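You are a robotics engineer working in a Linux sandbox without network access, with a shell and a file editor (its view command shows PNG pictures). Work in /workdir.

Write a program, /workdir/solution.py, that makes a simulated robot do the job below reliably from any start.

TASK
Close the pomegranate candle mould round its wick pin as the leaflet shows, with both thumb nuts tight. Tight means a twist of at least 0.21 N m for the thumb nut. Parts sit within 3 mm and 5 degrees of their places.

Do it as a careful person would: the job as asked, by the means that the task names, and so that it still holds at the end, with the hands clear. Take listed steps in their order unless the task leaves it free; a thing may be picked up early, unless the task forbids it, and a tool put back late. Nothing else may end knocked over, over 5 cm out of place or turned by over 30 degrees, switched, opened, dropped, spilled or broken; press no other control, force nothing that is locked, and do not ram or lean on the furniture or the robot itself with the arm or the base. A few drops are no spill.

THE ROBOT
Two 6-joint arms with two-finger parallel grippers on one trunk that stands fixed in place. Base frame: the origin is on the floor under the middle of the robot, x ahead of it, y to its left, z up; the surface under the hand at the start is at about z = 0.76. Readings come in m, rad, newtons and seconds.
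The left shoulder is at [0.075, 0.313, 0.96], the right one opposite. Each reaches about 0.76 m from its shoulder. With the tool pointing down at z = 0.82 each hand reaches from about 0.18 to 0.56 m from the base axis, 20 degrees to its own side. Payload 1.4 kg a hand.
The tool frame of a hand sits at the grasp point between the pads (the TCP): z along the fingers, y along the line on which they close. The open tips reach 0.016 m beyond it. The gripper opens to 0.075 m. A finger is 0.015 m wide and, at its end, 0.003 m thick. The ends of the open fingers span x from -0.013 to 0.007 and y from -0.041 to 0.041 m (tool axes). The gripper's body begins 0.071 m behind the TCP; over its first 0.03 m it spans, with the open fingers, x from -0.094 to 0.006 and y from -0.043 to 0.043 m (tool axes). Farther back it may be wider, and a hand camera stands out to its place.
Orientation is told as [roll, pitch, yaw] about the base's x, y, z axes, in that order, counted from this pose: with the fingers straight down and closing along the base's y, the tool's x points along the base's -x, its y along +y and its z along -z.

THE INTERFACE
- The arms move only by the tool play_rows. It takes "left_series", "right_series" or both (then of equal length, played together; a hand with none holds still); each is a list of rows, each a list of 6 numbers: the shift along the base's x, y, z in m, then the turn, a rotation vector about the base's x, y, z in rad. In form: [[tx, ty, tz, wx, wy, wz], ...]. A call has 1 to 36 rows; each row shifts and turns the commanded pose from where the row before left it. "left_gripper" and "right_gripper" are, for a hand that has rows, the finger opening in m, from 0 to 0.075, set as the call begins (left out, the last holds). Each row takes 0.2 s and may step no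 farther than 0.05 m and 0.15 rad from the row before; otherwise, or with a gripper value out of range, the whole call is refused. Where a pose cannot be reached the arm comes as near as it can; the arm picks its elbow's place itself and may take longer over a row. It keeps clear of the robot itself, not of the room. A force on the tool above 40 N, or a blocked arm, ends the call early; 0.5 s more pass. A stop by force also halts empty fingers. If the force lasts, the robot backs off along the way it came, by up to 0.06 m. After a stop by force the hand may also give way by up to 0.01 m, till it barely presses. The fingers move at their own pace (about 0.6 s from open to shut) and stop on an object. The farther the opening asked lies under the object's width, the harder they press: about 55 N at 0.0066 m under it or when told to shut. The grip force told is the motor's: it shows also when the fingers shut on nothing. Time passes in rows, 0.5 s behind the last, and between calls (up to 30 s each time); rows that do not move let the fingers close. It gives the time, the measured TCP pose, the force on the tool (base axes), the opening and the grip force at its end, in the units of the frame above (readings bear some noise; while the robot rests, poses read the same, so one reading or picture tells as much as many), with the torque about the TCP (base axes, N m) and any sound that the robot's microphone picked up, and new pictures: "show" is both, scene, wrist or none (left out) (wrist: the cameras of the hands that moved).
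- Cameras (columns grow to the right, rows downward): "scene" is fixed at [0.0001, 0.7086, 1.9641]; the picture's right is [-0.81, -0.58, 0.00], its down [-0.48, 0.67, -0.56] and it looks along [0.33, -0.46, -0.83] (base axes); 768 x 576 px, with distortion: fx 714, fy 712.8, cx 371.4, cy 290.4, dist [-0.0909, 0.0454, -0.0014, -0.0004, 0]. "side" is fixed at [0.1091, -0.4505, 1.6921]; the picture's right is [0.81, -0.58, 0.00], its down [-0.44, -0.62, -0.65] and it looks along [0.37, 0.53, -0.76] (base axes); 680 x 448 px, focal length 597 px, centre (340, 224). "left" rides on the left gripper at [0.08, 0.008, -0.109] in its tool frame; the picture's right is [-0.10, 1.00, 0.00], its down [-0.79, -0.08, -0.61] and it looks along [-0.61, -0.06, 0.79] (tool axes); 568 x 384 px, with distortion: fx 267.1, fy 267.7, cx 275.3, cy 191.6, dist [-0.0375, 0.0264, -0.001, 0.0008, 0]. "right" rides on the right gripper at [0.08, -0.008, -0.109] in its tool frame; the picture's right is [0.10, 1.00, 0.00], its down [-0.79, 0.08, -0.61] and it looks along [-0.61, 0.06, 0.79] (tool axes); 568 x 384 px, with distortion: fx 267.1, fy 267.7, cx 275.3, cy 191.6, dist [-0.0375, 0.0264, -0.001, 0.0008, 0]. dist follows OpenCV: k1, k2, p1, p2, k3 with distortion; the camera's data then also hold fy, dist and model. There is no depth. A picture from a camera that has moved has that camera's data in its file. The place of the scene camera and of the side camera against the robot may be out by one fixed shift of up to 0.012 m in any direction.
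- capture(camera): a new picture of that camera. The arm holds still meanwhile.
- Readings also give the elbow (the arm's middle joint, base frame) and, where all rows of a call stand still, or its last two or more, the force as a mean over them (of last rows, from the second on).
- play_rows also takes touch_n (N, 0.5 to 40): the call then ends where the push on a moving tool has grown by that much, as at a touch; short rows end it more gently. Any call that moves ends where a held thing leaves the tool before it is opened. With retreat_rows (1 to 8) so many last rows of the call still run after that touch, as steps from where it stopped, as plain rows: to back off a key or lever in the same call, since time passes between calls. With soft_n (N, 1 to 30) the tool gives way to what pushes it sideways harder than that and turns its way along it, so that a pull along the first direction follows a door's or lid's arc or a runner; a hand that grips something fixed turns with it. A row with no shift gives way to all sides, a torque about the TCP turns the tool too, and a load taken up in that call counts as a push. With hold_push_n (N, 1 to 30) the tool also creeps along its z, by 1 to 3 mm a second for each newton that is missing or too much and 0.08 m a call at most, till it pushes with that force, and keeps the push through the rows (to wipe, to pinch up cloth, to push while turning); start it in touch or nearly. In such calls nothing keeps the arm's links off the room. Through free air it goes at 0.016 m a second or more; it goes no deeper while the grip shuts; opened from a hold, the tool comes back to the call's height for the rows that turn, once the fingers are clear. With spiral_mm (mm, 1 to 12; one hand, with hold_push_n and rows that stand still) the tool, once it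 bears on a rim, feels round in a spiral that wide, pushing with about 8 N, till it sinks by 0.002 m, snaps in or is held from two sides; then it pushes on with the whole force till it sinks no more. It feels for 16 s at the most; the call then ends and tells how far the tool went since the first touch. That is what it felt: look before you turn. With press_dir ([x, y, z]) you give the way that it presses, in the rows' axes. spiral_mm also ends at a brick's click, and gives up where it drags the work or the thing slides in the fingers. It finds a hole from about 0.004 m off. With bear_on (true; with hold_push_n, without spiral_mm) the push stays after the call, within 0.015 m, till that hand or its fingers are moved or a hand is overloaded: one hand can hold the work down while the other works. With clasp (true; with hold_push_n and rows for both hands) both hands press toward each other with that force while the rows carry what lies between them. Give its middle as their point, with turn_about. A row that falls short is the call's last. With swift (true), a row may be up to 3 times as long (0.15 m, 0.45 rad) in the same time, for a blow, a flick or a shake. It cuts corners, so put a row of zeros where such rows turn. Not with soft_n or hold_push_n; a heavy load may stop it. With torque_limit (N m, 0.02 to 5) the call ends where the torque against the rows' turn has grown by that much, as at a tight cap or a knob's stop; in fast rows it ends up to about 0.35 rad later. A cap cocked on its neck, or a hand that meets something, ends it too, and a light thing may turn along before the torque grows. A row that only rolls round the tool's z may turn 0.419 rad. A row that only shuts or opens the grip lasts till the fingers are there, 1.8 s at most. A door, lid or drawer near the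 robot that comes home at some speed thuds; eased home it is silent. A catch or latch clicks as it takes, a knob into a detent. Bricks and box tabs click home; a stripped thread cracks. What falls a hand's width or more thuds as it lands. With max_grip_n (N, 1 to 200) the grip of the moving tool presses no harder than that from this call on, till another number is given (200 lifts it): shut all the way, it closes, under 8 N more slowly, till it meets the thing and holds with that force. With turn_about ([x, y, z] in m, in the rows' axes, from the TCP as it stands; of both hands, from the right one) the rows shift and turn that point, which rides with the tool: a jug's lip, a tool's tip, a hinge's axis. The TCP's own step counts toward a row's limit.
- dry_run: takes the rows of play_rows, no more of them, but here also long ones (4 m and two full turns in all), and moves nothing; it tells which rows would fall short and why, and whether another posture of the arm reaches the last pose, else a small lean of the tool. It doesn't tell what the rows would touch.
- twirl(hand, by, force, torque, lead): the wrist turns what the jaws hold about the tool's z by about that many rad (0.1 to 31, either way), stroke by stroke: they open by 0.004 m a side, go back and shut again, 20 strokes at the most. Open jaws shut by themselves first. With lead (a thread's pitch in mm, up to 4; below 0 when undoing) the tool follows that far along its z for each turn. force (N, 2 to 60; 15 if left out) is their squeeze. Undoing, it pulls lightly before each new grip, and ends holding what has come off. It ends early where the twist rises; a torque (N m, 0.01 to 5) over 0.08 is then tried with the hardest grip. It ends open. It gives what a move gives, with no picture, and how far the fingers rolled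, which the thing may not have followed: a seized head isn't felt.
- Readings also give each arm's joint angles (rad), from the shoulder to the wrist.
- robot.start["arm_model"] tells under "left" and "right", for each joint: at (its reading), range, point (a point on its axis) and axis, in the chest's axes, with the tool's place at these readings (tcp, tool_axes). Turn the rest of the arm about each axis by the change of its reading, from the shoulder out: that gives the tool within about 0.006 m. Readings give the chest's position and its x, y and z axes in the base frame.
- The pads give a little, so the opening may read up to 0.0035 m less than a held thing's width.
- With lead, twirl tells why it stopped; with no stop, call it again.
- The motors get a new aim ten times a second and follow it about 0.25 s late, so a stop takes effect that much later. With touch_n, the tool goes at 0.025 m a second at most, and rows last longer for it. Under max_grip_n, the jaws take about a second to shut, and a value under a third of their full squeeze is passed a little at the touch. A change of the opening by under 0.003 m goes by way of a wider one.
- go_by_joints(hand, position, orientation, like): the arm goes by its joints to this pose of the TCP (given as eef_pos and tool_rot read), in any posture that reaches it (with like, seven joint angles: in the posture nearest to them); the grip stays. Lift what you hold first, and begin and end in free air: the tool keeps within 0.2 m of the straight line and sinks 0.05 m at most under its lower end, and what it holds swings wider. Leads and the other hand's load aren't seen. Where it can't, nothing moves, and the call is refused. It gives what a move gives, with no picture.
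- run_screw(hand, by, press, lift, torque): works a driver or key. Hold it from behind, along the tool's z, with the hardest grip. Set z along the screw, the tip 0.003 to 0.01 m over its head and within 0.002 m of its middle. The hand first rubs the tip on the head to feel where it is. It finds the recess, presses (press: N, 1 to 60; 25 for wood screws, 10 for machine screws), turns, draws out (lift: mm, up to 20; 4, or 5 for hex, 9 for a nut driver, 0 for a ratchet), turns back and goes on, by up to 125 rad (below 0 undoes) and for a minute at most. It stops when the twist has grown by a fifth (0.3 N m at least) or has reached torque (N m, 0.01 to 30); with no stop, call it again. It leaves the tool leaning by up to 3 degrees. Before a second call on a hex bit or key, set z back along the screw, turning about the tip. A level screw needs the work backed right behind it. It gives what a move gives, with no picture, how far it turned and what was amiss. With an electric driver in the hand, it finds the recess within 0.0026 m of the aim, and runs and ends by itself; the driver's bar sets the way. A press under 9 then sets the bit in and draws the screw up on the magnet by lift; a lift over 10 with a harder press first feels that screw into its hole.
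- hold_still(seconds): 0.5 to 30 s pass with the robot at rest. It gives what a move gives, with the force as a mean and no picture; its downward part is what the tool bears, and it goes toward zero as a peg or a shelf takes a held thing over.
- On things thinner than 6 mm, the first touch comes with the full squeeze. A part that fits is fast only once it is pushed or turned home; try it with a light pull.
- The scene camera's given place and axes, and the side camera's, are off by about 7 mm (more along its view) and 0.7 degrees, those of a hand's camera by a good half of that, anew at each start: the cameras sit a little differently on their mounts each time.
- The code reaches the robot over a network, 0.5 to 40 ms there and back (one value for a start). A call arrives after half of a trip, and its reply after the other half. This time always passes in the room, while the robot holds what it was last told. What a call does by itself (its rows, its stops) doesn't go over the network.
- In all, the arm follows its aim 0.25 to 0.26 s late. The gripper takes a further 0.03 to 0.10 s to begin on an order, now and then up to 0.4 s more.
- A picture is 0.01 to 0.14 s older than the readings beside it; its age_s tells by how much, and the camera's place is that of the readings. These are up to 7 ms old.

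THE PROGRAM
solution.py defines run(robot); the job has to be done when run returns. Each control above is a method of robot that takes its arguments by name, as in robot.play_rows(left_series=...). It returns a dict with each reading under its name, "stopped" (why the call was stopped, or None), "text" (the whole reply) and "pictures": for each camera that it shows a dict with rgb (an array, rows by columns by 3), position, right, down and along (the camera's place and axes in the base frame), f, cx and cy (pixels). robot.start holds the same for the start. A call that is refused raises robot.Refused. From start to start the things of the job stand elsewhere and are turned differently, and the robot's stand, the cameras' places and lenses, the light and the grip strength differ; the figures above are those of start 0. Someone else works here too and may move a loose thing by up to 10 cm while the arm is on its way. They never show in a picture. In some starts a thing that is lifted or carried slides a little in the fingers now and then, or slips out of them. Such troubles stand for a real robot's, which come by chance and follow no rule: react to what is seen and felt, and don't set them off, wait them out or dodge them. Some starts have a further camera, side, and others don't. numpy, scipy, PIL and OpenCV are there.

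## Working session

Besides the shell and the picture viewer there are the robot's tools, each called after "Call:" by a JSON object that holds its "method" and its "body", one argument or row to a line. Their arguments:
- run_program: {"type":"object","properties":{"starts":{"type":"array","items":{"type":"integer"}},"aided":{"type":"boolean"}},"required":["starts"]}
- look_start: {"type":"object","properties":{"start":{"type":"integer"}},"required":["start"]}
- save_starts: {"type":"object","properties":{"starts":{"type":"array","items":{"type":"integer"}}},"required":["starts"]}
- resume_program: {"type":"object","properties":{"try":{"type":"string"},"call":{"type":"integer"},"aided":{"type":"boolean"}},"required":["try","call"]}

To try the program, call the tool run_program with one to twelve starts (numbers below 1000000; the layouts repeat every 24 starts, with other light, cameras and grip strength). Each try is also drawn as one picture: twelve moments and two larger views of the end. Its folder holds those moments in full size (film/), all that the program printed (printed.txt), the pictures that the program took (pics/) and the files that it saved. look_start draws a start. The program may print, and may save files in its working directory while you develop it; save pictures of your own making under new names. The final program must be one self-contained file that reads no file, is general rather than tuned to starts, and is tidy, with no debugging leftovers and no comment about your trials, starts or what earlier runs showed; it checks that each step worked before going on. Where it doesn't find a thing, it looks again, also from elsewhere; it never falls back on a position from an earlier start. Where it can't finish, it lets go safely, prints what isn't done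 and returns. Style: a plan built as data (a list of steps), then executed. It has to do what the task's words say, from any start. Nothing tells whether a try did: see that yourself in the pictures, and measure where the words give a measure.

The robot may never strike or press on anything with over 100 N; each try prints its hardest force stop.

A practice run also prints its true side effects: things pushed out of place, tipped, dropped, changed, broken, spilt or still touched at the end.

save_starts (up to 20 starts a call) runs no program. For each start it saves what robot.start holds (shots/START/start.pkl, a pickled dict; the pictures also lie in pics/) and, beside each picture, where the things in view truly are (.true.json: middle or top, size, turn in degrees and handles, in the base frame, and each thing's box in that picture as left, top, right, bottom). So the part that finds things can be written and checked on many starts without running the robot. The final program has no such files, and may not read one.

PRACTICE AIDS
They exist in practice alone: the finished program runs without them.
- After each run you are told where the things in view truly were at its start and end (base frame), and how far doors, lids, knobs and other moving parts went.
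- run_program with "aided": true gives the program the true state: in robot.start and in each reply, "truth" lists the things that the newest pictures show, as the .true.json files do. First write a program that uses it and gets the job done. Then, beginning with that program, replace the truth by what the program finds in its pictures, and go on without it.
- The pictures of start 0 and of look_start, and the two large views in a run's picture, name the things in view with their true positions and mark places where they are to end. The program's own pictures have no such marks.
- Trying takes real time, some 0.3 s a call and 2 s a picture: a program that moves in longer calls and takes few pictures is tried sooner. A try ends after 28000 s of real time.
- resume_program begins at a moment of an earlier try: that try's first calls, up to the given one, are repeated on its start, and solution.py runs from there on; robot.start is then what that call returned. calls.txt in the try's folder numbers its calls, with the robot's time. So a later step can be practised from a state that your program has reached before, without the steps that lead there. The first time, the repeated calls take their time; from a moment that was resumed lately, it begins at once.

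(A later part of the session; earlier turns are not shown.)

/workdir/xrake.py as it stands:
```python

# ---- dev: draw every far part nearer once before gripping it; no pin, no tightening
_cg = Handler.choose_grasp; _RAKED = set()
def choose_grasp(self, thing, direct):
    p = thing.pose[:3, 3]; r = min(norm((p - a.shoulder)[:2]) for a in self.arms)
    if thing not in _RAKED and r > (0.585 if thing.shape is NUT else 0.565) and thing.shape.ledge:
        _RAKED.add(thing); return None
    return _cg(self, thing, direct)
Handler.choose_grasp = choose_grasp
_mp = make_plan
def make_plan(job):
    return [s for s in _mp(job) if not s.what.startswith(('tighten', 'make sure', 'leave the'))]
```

```bash
cd /workdir && sh mk.sh xrake.py && md5sum solution.py && cat devfoot.py && cat src/60_scene.py
```

```text
2686b99185fb40dd88a30f0c2cdb7732  solution.py


# ---- dev instrumentation
import pickle, time, traceback, sys, builtins
np.set_printoptions(precision=1, suppress=True, linewidth=200)
U6 = spread(1, 1)
LOG = open('log.txt', 'w'); N = [0, 0]; T0 = time.time(); ROB = [None]; ITEMS = []; TRUTH = [[]]; TT = [0, 0]
def log(*a): builtins.print(f'[{N[0]}]', *a, file=LOG, flush=True)
def print(*a): builtins.print(*a); log('##', *a)
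class Counted:
    def __init__(s, r): s.r = r; s.start = r.start; s.Refused = r.Refused; s.last = r.start
    def __reduce__(s): return (int, ())
    def __getattr__(s, k):
        f = getattr(s.r, k)
        def g(**a):
            N[0] += 1; t = time.time(); r = f(**a); s.last = r; TRUTH[0] = r.get('truth') or (TRUTH[0] if not r.get('pictures') else []); TT[1 if r.get('pictures') else 0] += time.time() - t; N[1] += bool(r.get('pictures'))
            if r.get('stopped'): log('   STOP', r['stopped'][:140])
            for l in r.get('text', '').split('\n'):
                if any(w in l.lower() for w in ('sound', 'heard', 'short', 'thud', 'crack', 'click')): log('   TEXT', l[:200])
            return r
        return g
def overlay(v, items, s=2):
    im = cv2.resize(v.rgb, None, fx=s, fy=s, interpolation=cv2.INTER_CUBIC)
    for sh, T in items:
        P, u, n = v.lay(sh, T)
        for q in u[v.shown(sh, T, P)]: cv2.circle(im, tuple(((q + .5) * s).astype(int)), 1, (0, 255, 0), -1)
    return im[::-1, ::-1]
LASTV = [None]
def flush_view():
    if LASTV[0]:
        v, n = LASTV[0]; cv2.imwrite(f'o{n:03d}.jpg', overlay(v, ITEMS)[..., ::-1], [1, 80])
    ITEMS.clear()
def wrap(cls, name, before=None, after=None):
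    f = getattr(cls, name); static = isinstance(next(c.__dict__[name] for c in cls.__mro__ if name in c.__dict__), staticmethod)
    def g(*a, **k):
        x = before(*a, **k) if before else None
        r = f(*a, **k)
        if after: after(r, x, *a, **k)
        return r
    setattr(cls, name, staticmethod(g) if static else g)
TN = {'clamp plate': 'mould clamp plate', 'pin holder': 'wick pin'}
def terr(thing):
    tr = [t for t in TRUTH[0] if t['name'] == TN.get(thing.name, thing.name)]
    if not tr or thing.pose is None: return ''
    c = apply(thing.pose, (0, 0, {PLATE: .0425, HOLDER: .0465}.get(thing.shape, thing.shape.hull[:, 2].max() / 2)))
    t = min(tr, key=lambda t: norm(c - t['centre']))
    return f"err{(c - t['centre']) / MM} tilt {tilt(thing.pose) / DEG:.1f}/{t.get('tilt')}"
def a_look(v, x, arm):
    flush_view(); LASTV[0] = (v, N[0]); log(' look', arm.side[0], arm.fingers()[:3, 3] / MM)
    if SAVE: pickle.dump(dict(p=ROB[0].last['pictures'][arm.side], cam=v.camera, hidden=v.hidden, truth=TRUTH[0]), open(f'v{N[0]:03d}.pkl', 'wb'))
SAVE = True
wrap(Arm, 'look', after=a_look)
wrap(Arm, 'find_fingers', after=lambda r, x, arm: log('  fingers', r))
CORR = [None]
def b_corr(b, arm, thing, fit):
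    ITEMS.append((JOB[0].screened(thing), fit.pose)); CORR[0] = 1
    return step_between(b.expect(arm, thing)[0], fit.pose) / U6, b.surprise(arm, thing, fit)
wrap(Belief, 'correct', b_corr, lambda r, x, b, arm, thing, fit: log('   ', thing.name[:9], 'm%.2f s%.2f' % (fit.match, fit.seen), x[0], 'sur%.1f' % x[1], terr(thing)))
def a_track(r, x, s, arm, view, thing):
    if not r and thing.pose is not None:
        sh = s.screened(thing); T = s.belief.expect(arm, thing)[0]; f = view.fit(sh, T, stiffness(3, 3), 6)
        log('    MISS', thing.name[:9], 'm%.2f s%.2f' % (f.match, f.seen), 'sur%.1f' % s.belief.surprise(arm, thing, f) if f.match else '')
wrap(Scene, 'track', after=a_track)
def a_load(r, x, s, arm, view):
    ITEMS.append((arm.load.shape, inv(arm.lens) @ arm.in_hand))
    log('    held m%.2f' % view.fit(arm.load.shape, inv(arm.lens) @ arm.in_hand, stiffness(.3, .3), 2).match, gap_between(arm.as_grasped, arm.in_hand) / U6, 'w%.1f' % (arm.opening / MM), terr(arm.load))
wrap(Scene, 'measure_load', after=a_load)
wrap(Scene, 'recognise', lambda *a: time.time(), lambda r, x, s, v, p, c: log('    rec', c, p[:2] / MM, ' '.join('%s%d:%.2f' % (k[0].name[:3], k[1][0], f.match) for k, f in r.items()), '%.1fs' % (time.time() - x)))
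wrap(Scene, 'spot_plate', after=lambda r, x, *a: log('    spot_plate', r))
def state(arm):
    r = arm.reply; h = arm.side
    return f"lag{gap_between(arm.fingers(arm.aim), arm.fingers()) / U6} F{np.array(r[h + '_wrist_force'])} Tz{r[h + '_torque'][2]:.2f} w{arm.opening / MM:.1f} e{arm.joints[2] / DEG:.0f}"
wrap(Arm, 'line', after=lambda r, x, arm, *t, **k: log('  line', 'z%.1f' % (arm.fingers()[2, 3] / MM), 'T' if k.get('trim') else '', state(arm)))
wrap(Arm, 'felt', after=lambda r, x, arm, w: log('  felt', w, '%.3f' % r, 'z%.1f' % (arm.fingers()[2, 3] / MM)))
wrap(Handler, 'choose_grasp', lambda *a: time.time(), lambda r, x, s, th, d: log(' no grasp') if not r else log(' grasp', th.name, r[0].side, 'lean%.0f' % (180 - tilt(r[1]) / DEG), r[1][:3, 3] / MM, r[2:], '%.1fs' % (time.time() - x)))
wrap(Handler, 'draw_near', lambda s, th: print('   draw near', th.name, th.pose[:3, 3] / MM))
wrap(Handler, 'put_aside', lambda s, arm, *a: print('   put aside', arm.load.name))
wrap(Handler, 'touch_down', after=lambda r, x, s, arm, seat, entry, aside, d: log(' touch', aside / MM, (inv(s.plate.pose @ seat) @ arm.fingers() @ arm.in_hand)[:3, 3] / MM, 'entry %.0f' % (entry / MM)))
wrap(Job, 'choose_stroke', after=lambda r, x, s, n, seat: log(' stroke', r[0].side, len(r[1]), 'lean%.0f' % (180 - tilt(r[1][0]) / DEG)))
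wrap(Scene, 'confirm', after=lambda r, x, s, th, *a: log(' confirm', th.name, r, (th.place[:3, 3] / MM, 'tilt%.1f' % (tilt(th.place) / DEG)) if th.place is not None else None))
def a_stands(r, x, s, base, place):
    tr = {t['name']: t for t in TRUTH[0]}
    log(' stands', r, s.pin.pose[:2, 2] / DEG if r else '', terr(s.pin), (np.array(tr['wick pin']['centre']) - tr['lower mould half']['centre'])[:2] / MM if 'wick pin' in tr and 'lower mould half' in tr else '', 'scores', ' '.join('%.2f' % sc[np.mean(SC, 0).argmax()] for sc in SC)); SC.clear()
SC = []
wrap(Scene, 'pin_lies', after=lambda r, x, s, T: log(' lies', r, PIN.middle(T) / MM, terr(s.pin)))
wrap(View, 'standing_pin', after=lambda r, *a: SC.append(r))
wrap(Scene, 'pin_stands', after=a_stands)
wrap(Arm, 'grip', after=lambda r, x, arm, o: o == 0 and log('  grip w%.1f' % (arm.opening / MM)))
wrap(Job, 'resists_pull', after=lambda r, x, arm: log(' resists', r))
wrap(Job, 'twist', after=lambda r, x, *a: log(' twist', r))
JOB = [None]
wrap(Scene, '__init__', after=lambda r, x, s, robot: JOB.__setitem__(0, s))
_carry = carry_out
def carry_out(job, step):
    log('== STEP', step.what, '%.0fs' % (time.time() - T0))
    pickle.dump((job.arms, job.things, job.belief), open(f's{N[0]:03d}.pkl', 'wb')) if False else None
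    return _carry(job, step)
_run = run
def run(robot):
    ROB[0] = Counted(robot); TRUTH[0] = robot.start.get('truth') or []; log('wall', time.strftime('%H:%M:%S'))
    try: _run(ROB[0])
    except Exception: print(traceback.format_exc()[-1500:])
    flush_view(); print(time.strftime('%H:%M:%S'), 'calls', N[0], 'pics', N[1], 'real %.0fs (moves %.0f, pics %.0f)' % (time.time() - T0, *TT))


# ---------------------------------------------------------------- finding the parts

NEAREST, FARTHEST, WIDEST = 0.15, 0.82, 0.6  # of the work area
LEAFLET_AT = 0.74  # what is printed on the leaflet seems to lie beyond this
MIDDLE_SPOTS = [(0.45, 0.0), (0.45, 0.14), (0.45, -0.14), (0.58, 0.0), (0.33, 0.0)]
SURVEY_SPOTS = [(0.53, 0.27), (0.56, -0.27), (0.63, -0.08), (0.63, -0.42), (0.63, 0.15), (0.63, 0.4), (0.4, -0.35), (0.4, 0.35),
                (0.45, -0.1), (0.45, 0.1), (0.3, -0.1), (0.3, 0.15)]
PLATE_VIEWS = [(0.22, 0, 0.15), (0.2, -0.9, 0.1), (0.2, 0.9, 0.1), (0.22, 0.4, 0.45), (0.18, -0.4, 0)]  # distance, swing, pitch
CLOSE_VIEWS = [(0, 0.1, 0.72, 0.12), (0.7, 0.5, 0.62, 0.12), (-0.7, 0.5, 0.5, 0)]  # swing, pitch, match and lead needed
PUSHED = spread((4, 4, 0), (0, 0, 3))
IN_HOLDER, PIN_DEPTH, PIN_PLAY = shift(z=4 * MM), 10 * MM, spread(0.4, (3, 3, 1))
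PIN_LEANS = np.mgrid[-26:27, -26:27].reshape(2, -1).T * 0.25 * DEG
PATCH_AREAS = {"pink": 0.122 * 0.058, "yellow": 0.028 ** 2}


def in_work_area(point, farthest=LEAFLET_AT):
    return NEAREST < point[0] < farthest and abs(point[1]) < WIDEST


class Scene:
    """The arms and the parts, and the looking that keeps track of them."""

    def __init__(self, robot):
        self.arms = self.left, self.right = Arm(robot, "left"), Arm(robot, "right")
        self.things = [Thing(shape) for shape in (PLATE, LOWER, UPPER, HOLDER, PIN, NUT, NUT)]
        self.plate, self.lower, self.upper, self.holder, self.pin, *self.nuts = self.things
        self.belief, self.searches = Belief(), Counter()
        for arm in self.arms:
            self.belief.reset(arm, ARM_SPREAD)

    def park(self, *arms):
        for arm in arms or self.arms:
            out_of_the_way = hand_pose((0.28, 0.42 * np.sign(arm.shoulder[1]), 1.0), 0, 0)
            if norm(arm.fingers()[:3, 3] - out_of_the_way[:3, 3]) > 0.05:
                arm.travel(out_of_the_way)

    def make_room_for(self, arm):
        self.park(*(other for other in self.arms if other is not arm))

    def arm_for(self, point):
        """The free arm on that side, or near the middle the one that is there already."""
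        def rank(arm):
            return bool(arm.load), norm(arm.shoulder - point) + 0.4 * norm(arm.fingers()[:3, 3] - point)
        return min(self.arms, key=rank)

    def aim_camera(self, arm, point, distance, swing=0.0, pitch=0.1):
        self.make_room_for(arm)
        arm.travel(arm.outlook(point, distance, swing, pitch))

    def look(self, arm):
        view = arm.look()
        self.belief.forget_posture(arm)
        if arm.load:
            self.measure_load(arm, view)
        return view

    def measure_load(self, arm, view):
        """Sees how the load sits in the fingers, which let it slide along their pads but hardly across them."""
        lever = adjoint(arm.as_grasped)
        prior = lever.T @ stiffness((2, 0.5, 2), (0.7, 2, 0.7)) @ lever
        def fit_from(start):
            return view.fit(arm.load.shape, inv(arm.lens) @ start, prior, 8)
        def merit(fit):
            return (fit.match - 0.35) * fit.seen
        fit = fit_from(arm.as_grasped)
        if fit.match < max(arm.load_match - 0.15, GOOD_MATCH):
            slides = product((0, -4, 4), (0, 4, 8, 12), (0, -5, 5))
            starts = [shift(x * MM, 0, z * MM) @ turn(y=y * DEG) @ arm.in_hand for x, z, y in slides]
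            other = fit_from(arm.lens @ max(map(fit_from, starts), key=merit).pose)
            if other.match > max(fit.match + 0.1, 0.55) and merit(other) > merit(fit):
                fit, arm.as_grasped = other, arm.lens @ other.pose
        if fit.match > GOOD_MATCH:
            arm.in_hand, arm.load_match = arm.lens @ fit.pose, fit.match
        arm.doubtful = arm.doubtful or arm.load.shape is NUT and fit.match < GOOD_MATCH
        arm.load.place = arm.fingers() @ arm.in_hand

    def screened(self, thing):
        """The thing's shape, with the other things as what may hide it."""
        screens = []
        for other in self.things:
            if other.base is thing or other is not thing and other.pose is not None and thing.pose is not None:
                T = other.place if other.base is thing else inv(thing.pose) @ other.pose
                screens += [(T, ends) for ends in other.shape.boxes if norm(T[:3, 3]) < 0.2]
        return replace(thing.shape, screens=screens)

    def track(self, arm, view, thing):
        """Corrects the belief by this view of the thing, if it shows about where it is expected."""
        if thing.pose is None:
            return False
        shape = self.screened(thing)
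        T, _, cov = self.belief.expect(arm, thing)
        prior = inv(4 * cov + np.diag(spread(1, 0.7) ** 2))
        fits = [view.fit(shape, start, prior, 6) for start in (T, view.slide(shape, T)[1])]
        fits = [view.fit(shape, fit.pose, prior / 4, 2) for fit in fits if fit.match]
        for fit in sorted(fits, key=lambda fit: -fit.match * fit.seen ** 0.2):
            if thing.base is None and fit.match > SURE_MATCH and fit.seen > 0.25 and self.belief.surprise(arm, thing, fit) > 6:
                self.belief.loosen(thing, PUSHED)
            if fit.match > GOOD_MATCH and fit.seen > 0.1 and self.belief.surprise(arm, thing, fit) < 7:
                self.belief.correct(arm, thing, fit)
                return True
        return False

    def observe(self, arm, *things):
        """Takes a picture, and gives those of the things that it shows in their places."""
        view = self.look(arm)
        return [thing for thing in things if self.track(arm, view, thing)]

    def confirm(self, thing, needed=2):
        """Whether so many views from different sides show the thing in its place; if not, it counts as lost."""
        point = thing.shape.middle(thing.pose)
        bases = self.mould() if thing.base else []
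        arm, views = self.arm_for(point), 0
        for swing in (0.6, -0.6, 0, 1.1, -1.1):
            self.aim_camera(arm, point, 0.17, swing)
            views += thing in self.observe(arm, *(base for base in bases if base is not thing), thing)
            if views == needed:
                return True
        thing.lose(point)
        return False

    def pin_stands(self, base, place):
        """Whether views from four sides show the pin standing at this place on the base; they also tell how it leans."""
        point = apply(base.pose @ place, (0, 0, 0.06))
        arm, scores = self.arm_for(point), []
        for swing in (1.1, 0.4, -0.4, -1.1):
            self.aim_camera(arm, point, 0.17, swing)
            view = self.look(arm)
            if any([self.track(arm, view, part) for part in (self.mould() if base is self.plate else [base])]):
                scores.append(view.standing_pin(self.belief.expect(arm, base)[0] @ place, PIN_LEANS))
        if len(scores) < 3:
            base.lose(point)
            raise Setback(f"the {base.name} isn't where it was")
        score = np.mean(scores, 0)
        x, y = PIN_LEANS[score.argmax()]
        self.belief.put(self.pin, place @ turn(x=-y, y=x), PIN_PLAY, base)
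        if score.max() < PIN_SHOWS:
            self.pin.lose(point)
        return self.pin.place is not None

    def mould(self):
        """What shows of the mould: the plate, and the topmost half on it."""
        return [self.plate] + [half for half in (self.lower, self.upper) if half.base is self.plate][-1:]

    def adopt(self, arm, view, thing, fit):
        """Takes the fit for the thing's new place."""
        T = view.camera @ fit.pose
        if thing is self.plate:
            self.belief.put(thing, shift(z=TABLE - T[2, 3]) @ upright(T), spread((30, 30, 0.5), (0.05, 0.05, 10)))
        elif tilt(T) < 15 * DEG:
            self.belief.put(thing, upright(T), spread(20, (3, 3, 1 if thing.shape is NUT else 10)))
        else:
            self.belief.put(thing, T, spread(20, (10, 10, 1)))
        self.belief.correct(arm, thing, fit)

    def spot_plate(self, arm, view):
        """Looks for the plate all over the view: any red spot may be one of its wax drops."""
        places = [view.on_level(pixel, TABLE + PLATE_TOP * MM) for pixel in view.drops[view.free(view.drops)]]
        guesses = [shift(*place) @ spin @ shift(*-drop) for place in places if in_work_area(place) and view.distance(place) < 0.42
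                   for drop in PLATE.drops[[0, -1]] for spin in spins(60)]
        fit = view.search(self.screened(self.plate), guesses, 12)
        if fit.match < SURE_MATCH or fit.seen < 0.5:
            return False
        if self.plate.pose is not None and self.belief.surprise(arm, self.plate, fit) < 10:
            self.belief.correct(arm, self.plate, fit)
        else:
            self.adopt(arm, view, self.plate, fit)
        return True

    def find_plate(self, arm):
        for swing in (0, 0.6, -0.6):
            for spot in MIDDLE_SPOTS:
                self.aim_camera(arm, np.r_[spot, TABLE], 0.26, swing)
                if self.spot_plate(arm, self.look(arm)):
                    return
        raise Setback("the clamp plate is nowhere to be seen")

    def measure_hand(self, arm):
        """Finds the fingers in the hand's camera, if need be before another background."""
        for spot in SURVEY_SPOTS:
            if arm.find_fingers():
                return
            self.aim_camera(arm, np.r_[spot[0] - 0.1, abs(spot[1]) * np.sign(arm.shoulder[1]), TABLE], 0.3)
        raise Setback(f"the {arm.side} camera doesn't show the fingers clearly")

    def calibrate(self, arm):
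        """Learns the arm's errors from views of the plate, which lies level on the table."""
        self.find_plate(arm)
        views = 0
        for distance, swing, pitch in PLATE_VIEWS:
            self.aim_camera(arm, apply(self.plate.pose, (0, 0, 0.03)), distance, swing * np.sign(arm.shoulder[1]), pitch)
            view = self.look(arm)
            views += self.spot_plate(arm, view) if not views else self.track(arm, view, self.plate) or self.spot_plate(arm, view)
        if views < 4:
            raise Setback(f"the {arm.side} camera doesn't show the plate clearly")

    def strange_patches(self, view, colour):
        """Patches of the colour in the work area that no known thing accounts for."""
        known = [apply(inv(view.camera) @ thing.pose, thing.shape.hull) for thing in self.things
                 if thing.pose is not None and thing.shape.colour == colour]
        view.known = view.outline([hull for hull in known if hull[:, 2].min() > 0.02], 5)
        return [place for place in view.patches(colour, PATCH_AREAS[colour]) if in_work_area(place, FARTHEST)]

    def beside_plate(self, place):
        return norm(place[:2] - self.plate.pose[:2, 3]) < 0.13

    def recognise(self, view, place, colour):
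        """For each shape of that colour and each way that it may lie: its best fit to the patch, on the table or on the mould.

        A printed nut looks like a tipped one, so as far away as the leaflet only what lies flat counts.
        """
        sight = view.camera[:3, 3] - place
        on_mould = filter(self.beside_plate, (place + sight * rise * MM / sight[2] for rise in (20, 45, 77)))
        spots = [shift(*spot - (0, 0, 13 * MM)) for spot in (place, *on_mould)]
        fits = {}
        for shape in (shape for shape in (LOWER, UPPER, HOLDER, NUT) if shape.colour == colour):
            every = int(0.25 / shape.hull[:, 0].max())
            for lie in shape.lies:
                fits[shape, lie] = view.search(shape, [spot @ rest for spot in spots for rest in shape.rests(lie, every)])
        _, (lean, _) = max(fits, key=lambda kind: fits[kind].match)
        return fits if in_work_area(place) or lean % 180 == 0 else dict.fromkeys(fits, NO_FIT)

    def inspect(self, point, colour):
        """Close looks at a patch, till it is plain what it is; where that is a missing thing, it is found."""
        arm, votes = self.arm_for(point), Counter()
        for swing, pitch, enough, lead in CLOSE_VIEWS:
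            self.aim_camera(arm, point, 0.2 if colour == "pink" else 0.17, swing, pitch)
            view = self.look(arm)
            for part in self.mould() if self.beside_plate(point) else []:
                self.track(arm, view, part)
            place = view.on_level(view.project(apply(inv(view.camera), point)), PATCH_LEVEL)
            near = [other for other in self.strange_patches(view, colour) if norm(other - place) < 0.07]
            if not near:
                continue
            fits = self.recognise(view, min(near, key=lambda other: norm(other - place)), colour)
            votes.update({kind: fit.match for kind, fit in fits.items()})
            (kind, best), (_, second) = votes.most_common(2)
            if fits[kind].match > enough and best - second >= lead:
                for thing in [thing for thing in self.things if thing.shape is kind[0] and thing.place is None][:1]:
                    self.adopt(arm, view, thing, fits[kind])
                return

    def survey(self, thing, distance):
        """Views of the table, beginning where the thing last was; each survey looks from another side."""
        swing = (0, 0.7, -0.7)[self.searches[thing] % 3]
        self.searches[thing] += 1
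        last = thing.last_at
        for spot in SURVEY_SPOTS if last is None else [last[:2]] + sorted(SURVEY_SPOTS, key=lambda spot: norm(spot - last[:2])):
            point = np.r_[spot, TABLE]
            arm = self.arm_for(point)
            self.aim_camera(arm, point, distance, swing)
            yield self.look(arm)

    def find_by_colour(self, thing):
        """Looks for the thing, and on the way finds the other missing things that it sees."""
        inspected = []
        for view in self.survey(thing, 0.3):
            for colour in PATCH_AREAS:
                missing = [other for other in self.things if other.shape.colour == colour and other.place is None]
                places = [place for place in self.strange_patches(view, colour) if view.distance(place) < 0.42] if missing else []
                likeliest = [max(self.recognise(view, place, colour).items(), key=lambda item: item[1].match) for place in places]
                for (shape, _), fit in sorted(likeliest, key=lambda item: -item[1].match):
                    point = shape.middle(view.camera @ fit.pose)
                    fresh = all(norm(point - other) > 0.02 for other in inspected)
                    if fresh and fit.match > GOOD_MATCH and any(other.place is None for other in missing):
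                        inspected.append(point)
                        self.inspect(point, colour)
            if thing.place is not None:
                return

    def pin_lies(self, T):
        """Whether close views from three sides show the pin lying at about this pose; they also tell its place."""
        pin, point, views = self.pin, PIN.middle(T), 0
        arm = self.arm_for(point)
        for tried, swing in enumerate((0, 0.8, -0.8, 0.4, -0.4)):
            self.aim_camera(arm, point, 0.21, swing, 0)
            view = self.look(arm)
            rods = [way for rod in view.lying_pins(point) for way in (rod, rod @ END_OVER_END)
                    if norm(PIN.middle(way) - point) < 0.02 and way[:3, 2] @ T[:3, 2] > np.cos(15 * DEG)]
            if rods:
                if not views:
                    self.belief.put(pin, rods[0], spread(8, (5, 5, 0.1)))
                self.belief.correct(arm, pin, view.fit(PIN, inv(view.camera) @ rods[0], stiffness(3, (2, 2, 0.1)), 3))
                views += 1
            if views == 3 or tried - views == 2:
                break
        if views < 3:
            pin.lose(pin.last_at)
        return views == 3

    def rods(self, view):
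        """What may be the pin, lying on the table or on the lower half; the plate's own edges don't count."""
        def over_plate(points, reach):
            return (abs(apply(inv(self.plate.pose), points)[..., :2]) < reach).all()
        place = view.on_level(view.size * (0.5, 0.3), TABLE + 7 * MM)
        rods = [rod for rod in view.lying_pins(place) if not over_plate(apply(rod, PIN.hull), (0.095, 0.065))]
        if self.lower.base is self.plate and self.beside_plate(place):
            top = apply(self.lower.pose, (0, 0, (LOWER_TOP + 1.5) * MM))
            rods += [rod for rod in view.lying_pins(top) if over_plate(PIN.middle(rod), (0.061, 0.032))]
        return [rod for rod in rods if in_work_area(PIN.middle(rod))]

    def find_pin(self):
        """The pin stands in its holder at first; once lost, it may stand there or in the mould, or lie somewhere."""
        pin, last, tried = self.pin, self.pin.last_at, []
        if last is None:
            self.belief.put(pin, IN_HOLDER, PIN_PLAY, self.holder)
            return
        for base, place in [(self.holder, IN_HOLDER)] + [(self.plate, self.pin_seat())] * (self.lower.base is self.plate):
            if norm((base.pose @ place)[:2, 3] - last[:2]) < 0.12 and self.pin_stands(base, place):
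                return
            pin.lose(last)
        for view in self.survey(pin, 0.22):
            for rod in self.rods(view):
                if all(norm(PIN.middle(rod) - other) > 0.02 for other in tried):
                    tried.append(PIN.middle(rod))
                    if self.pin_lies(rod):
                        return

    def pin_seat(self):
        return self.lower.place @ shift(z=CAVITY_FLOOR * MM - PIN_DEPTH)

    def find(self, *things):
        """Looks for those of the things, and of what they stand on, whose place isn't known."""
        for thing in things:
            if thing.base:
                self.find(thing.base)
            elif thing.place is None and thing is self.plate:
                self.find_plate(self.arm_for(thing.last_at))
            elif thing.place is None and thing is self.pin:
                self.find(self.plate, self.holder)
                self.find_pin()
            elif thing.place is None:
                self.find(self.plate)
                self.find_by_colour(thing)
            if thing.pose is None:
                raise Setback(f"the {thing.name} is nowhere to be seen")
```

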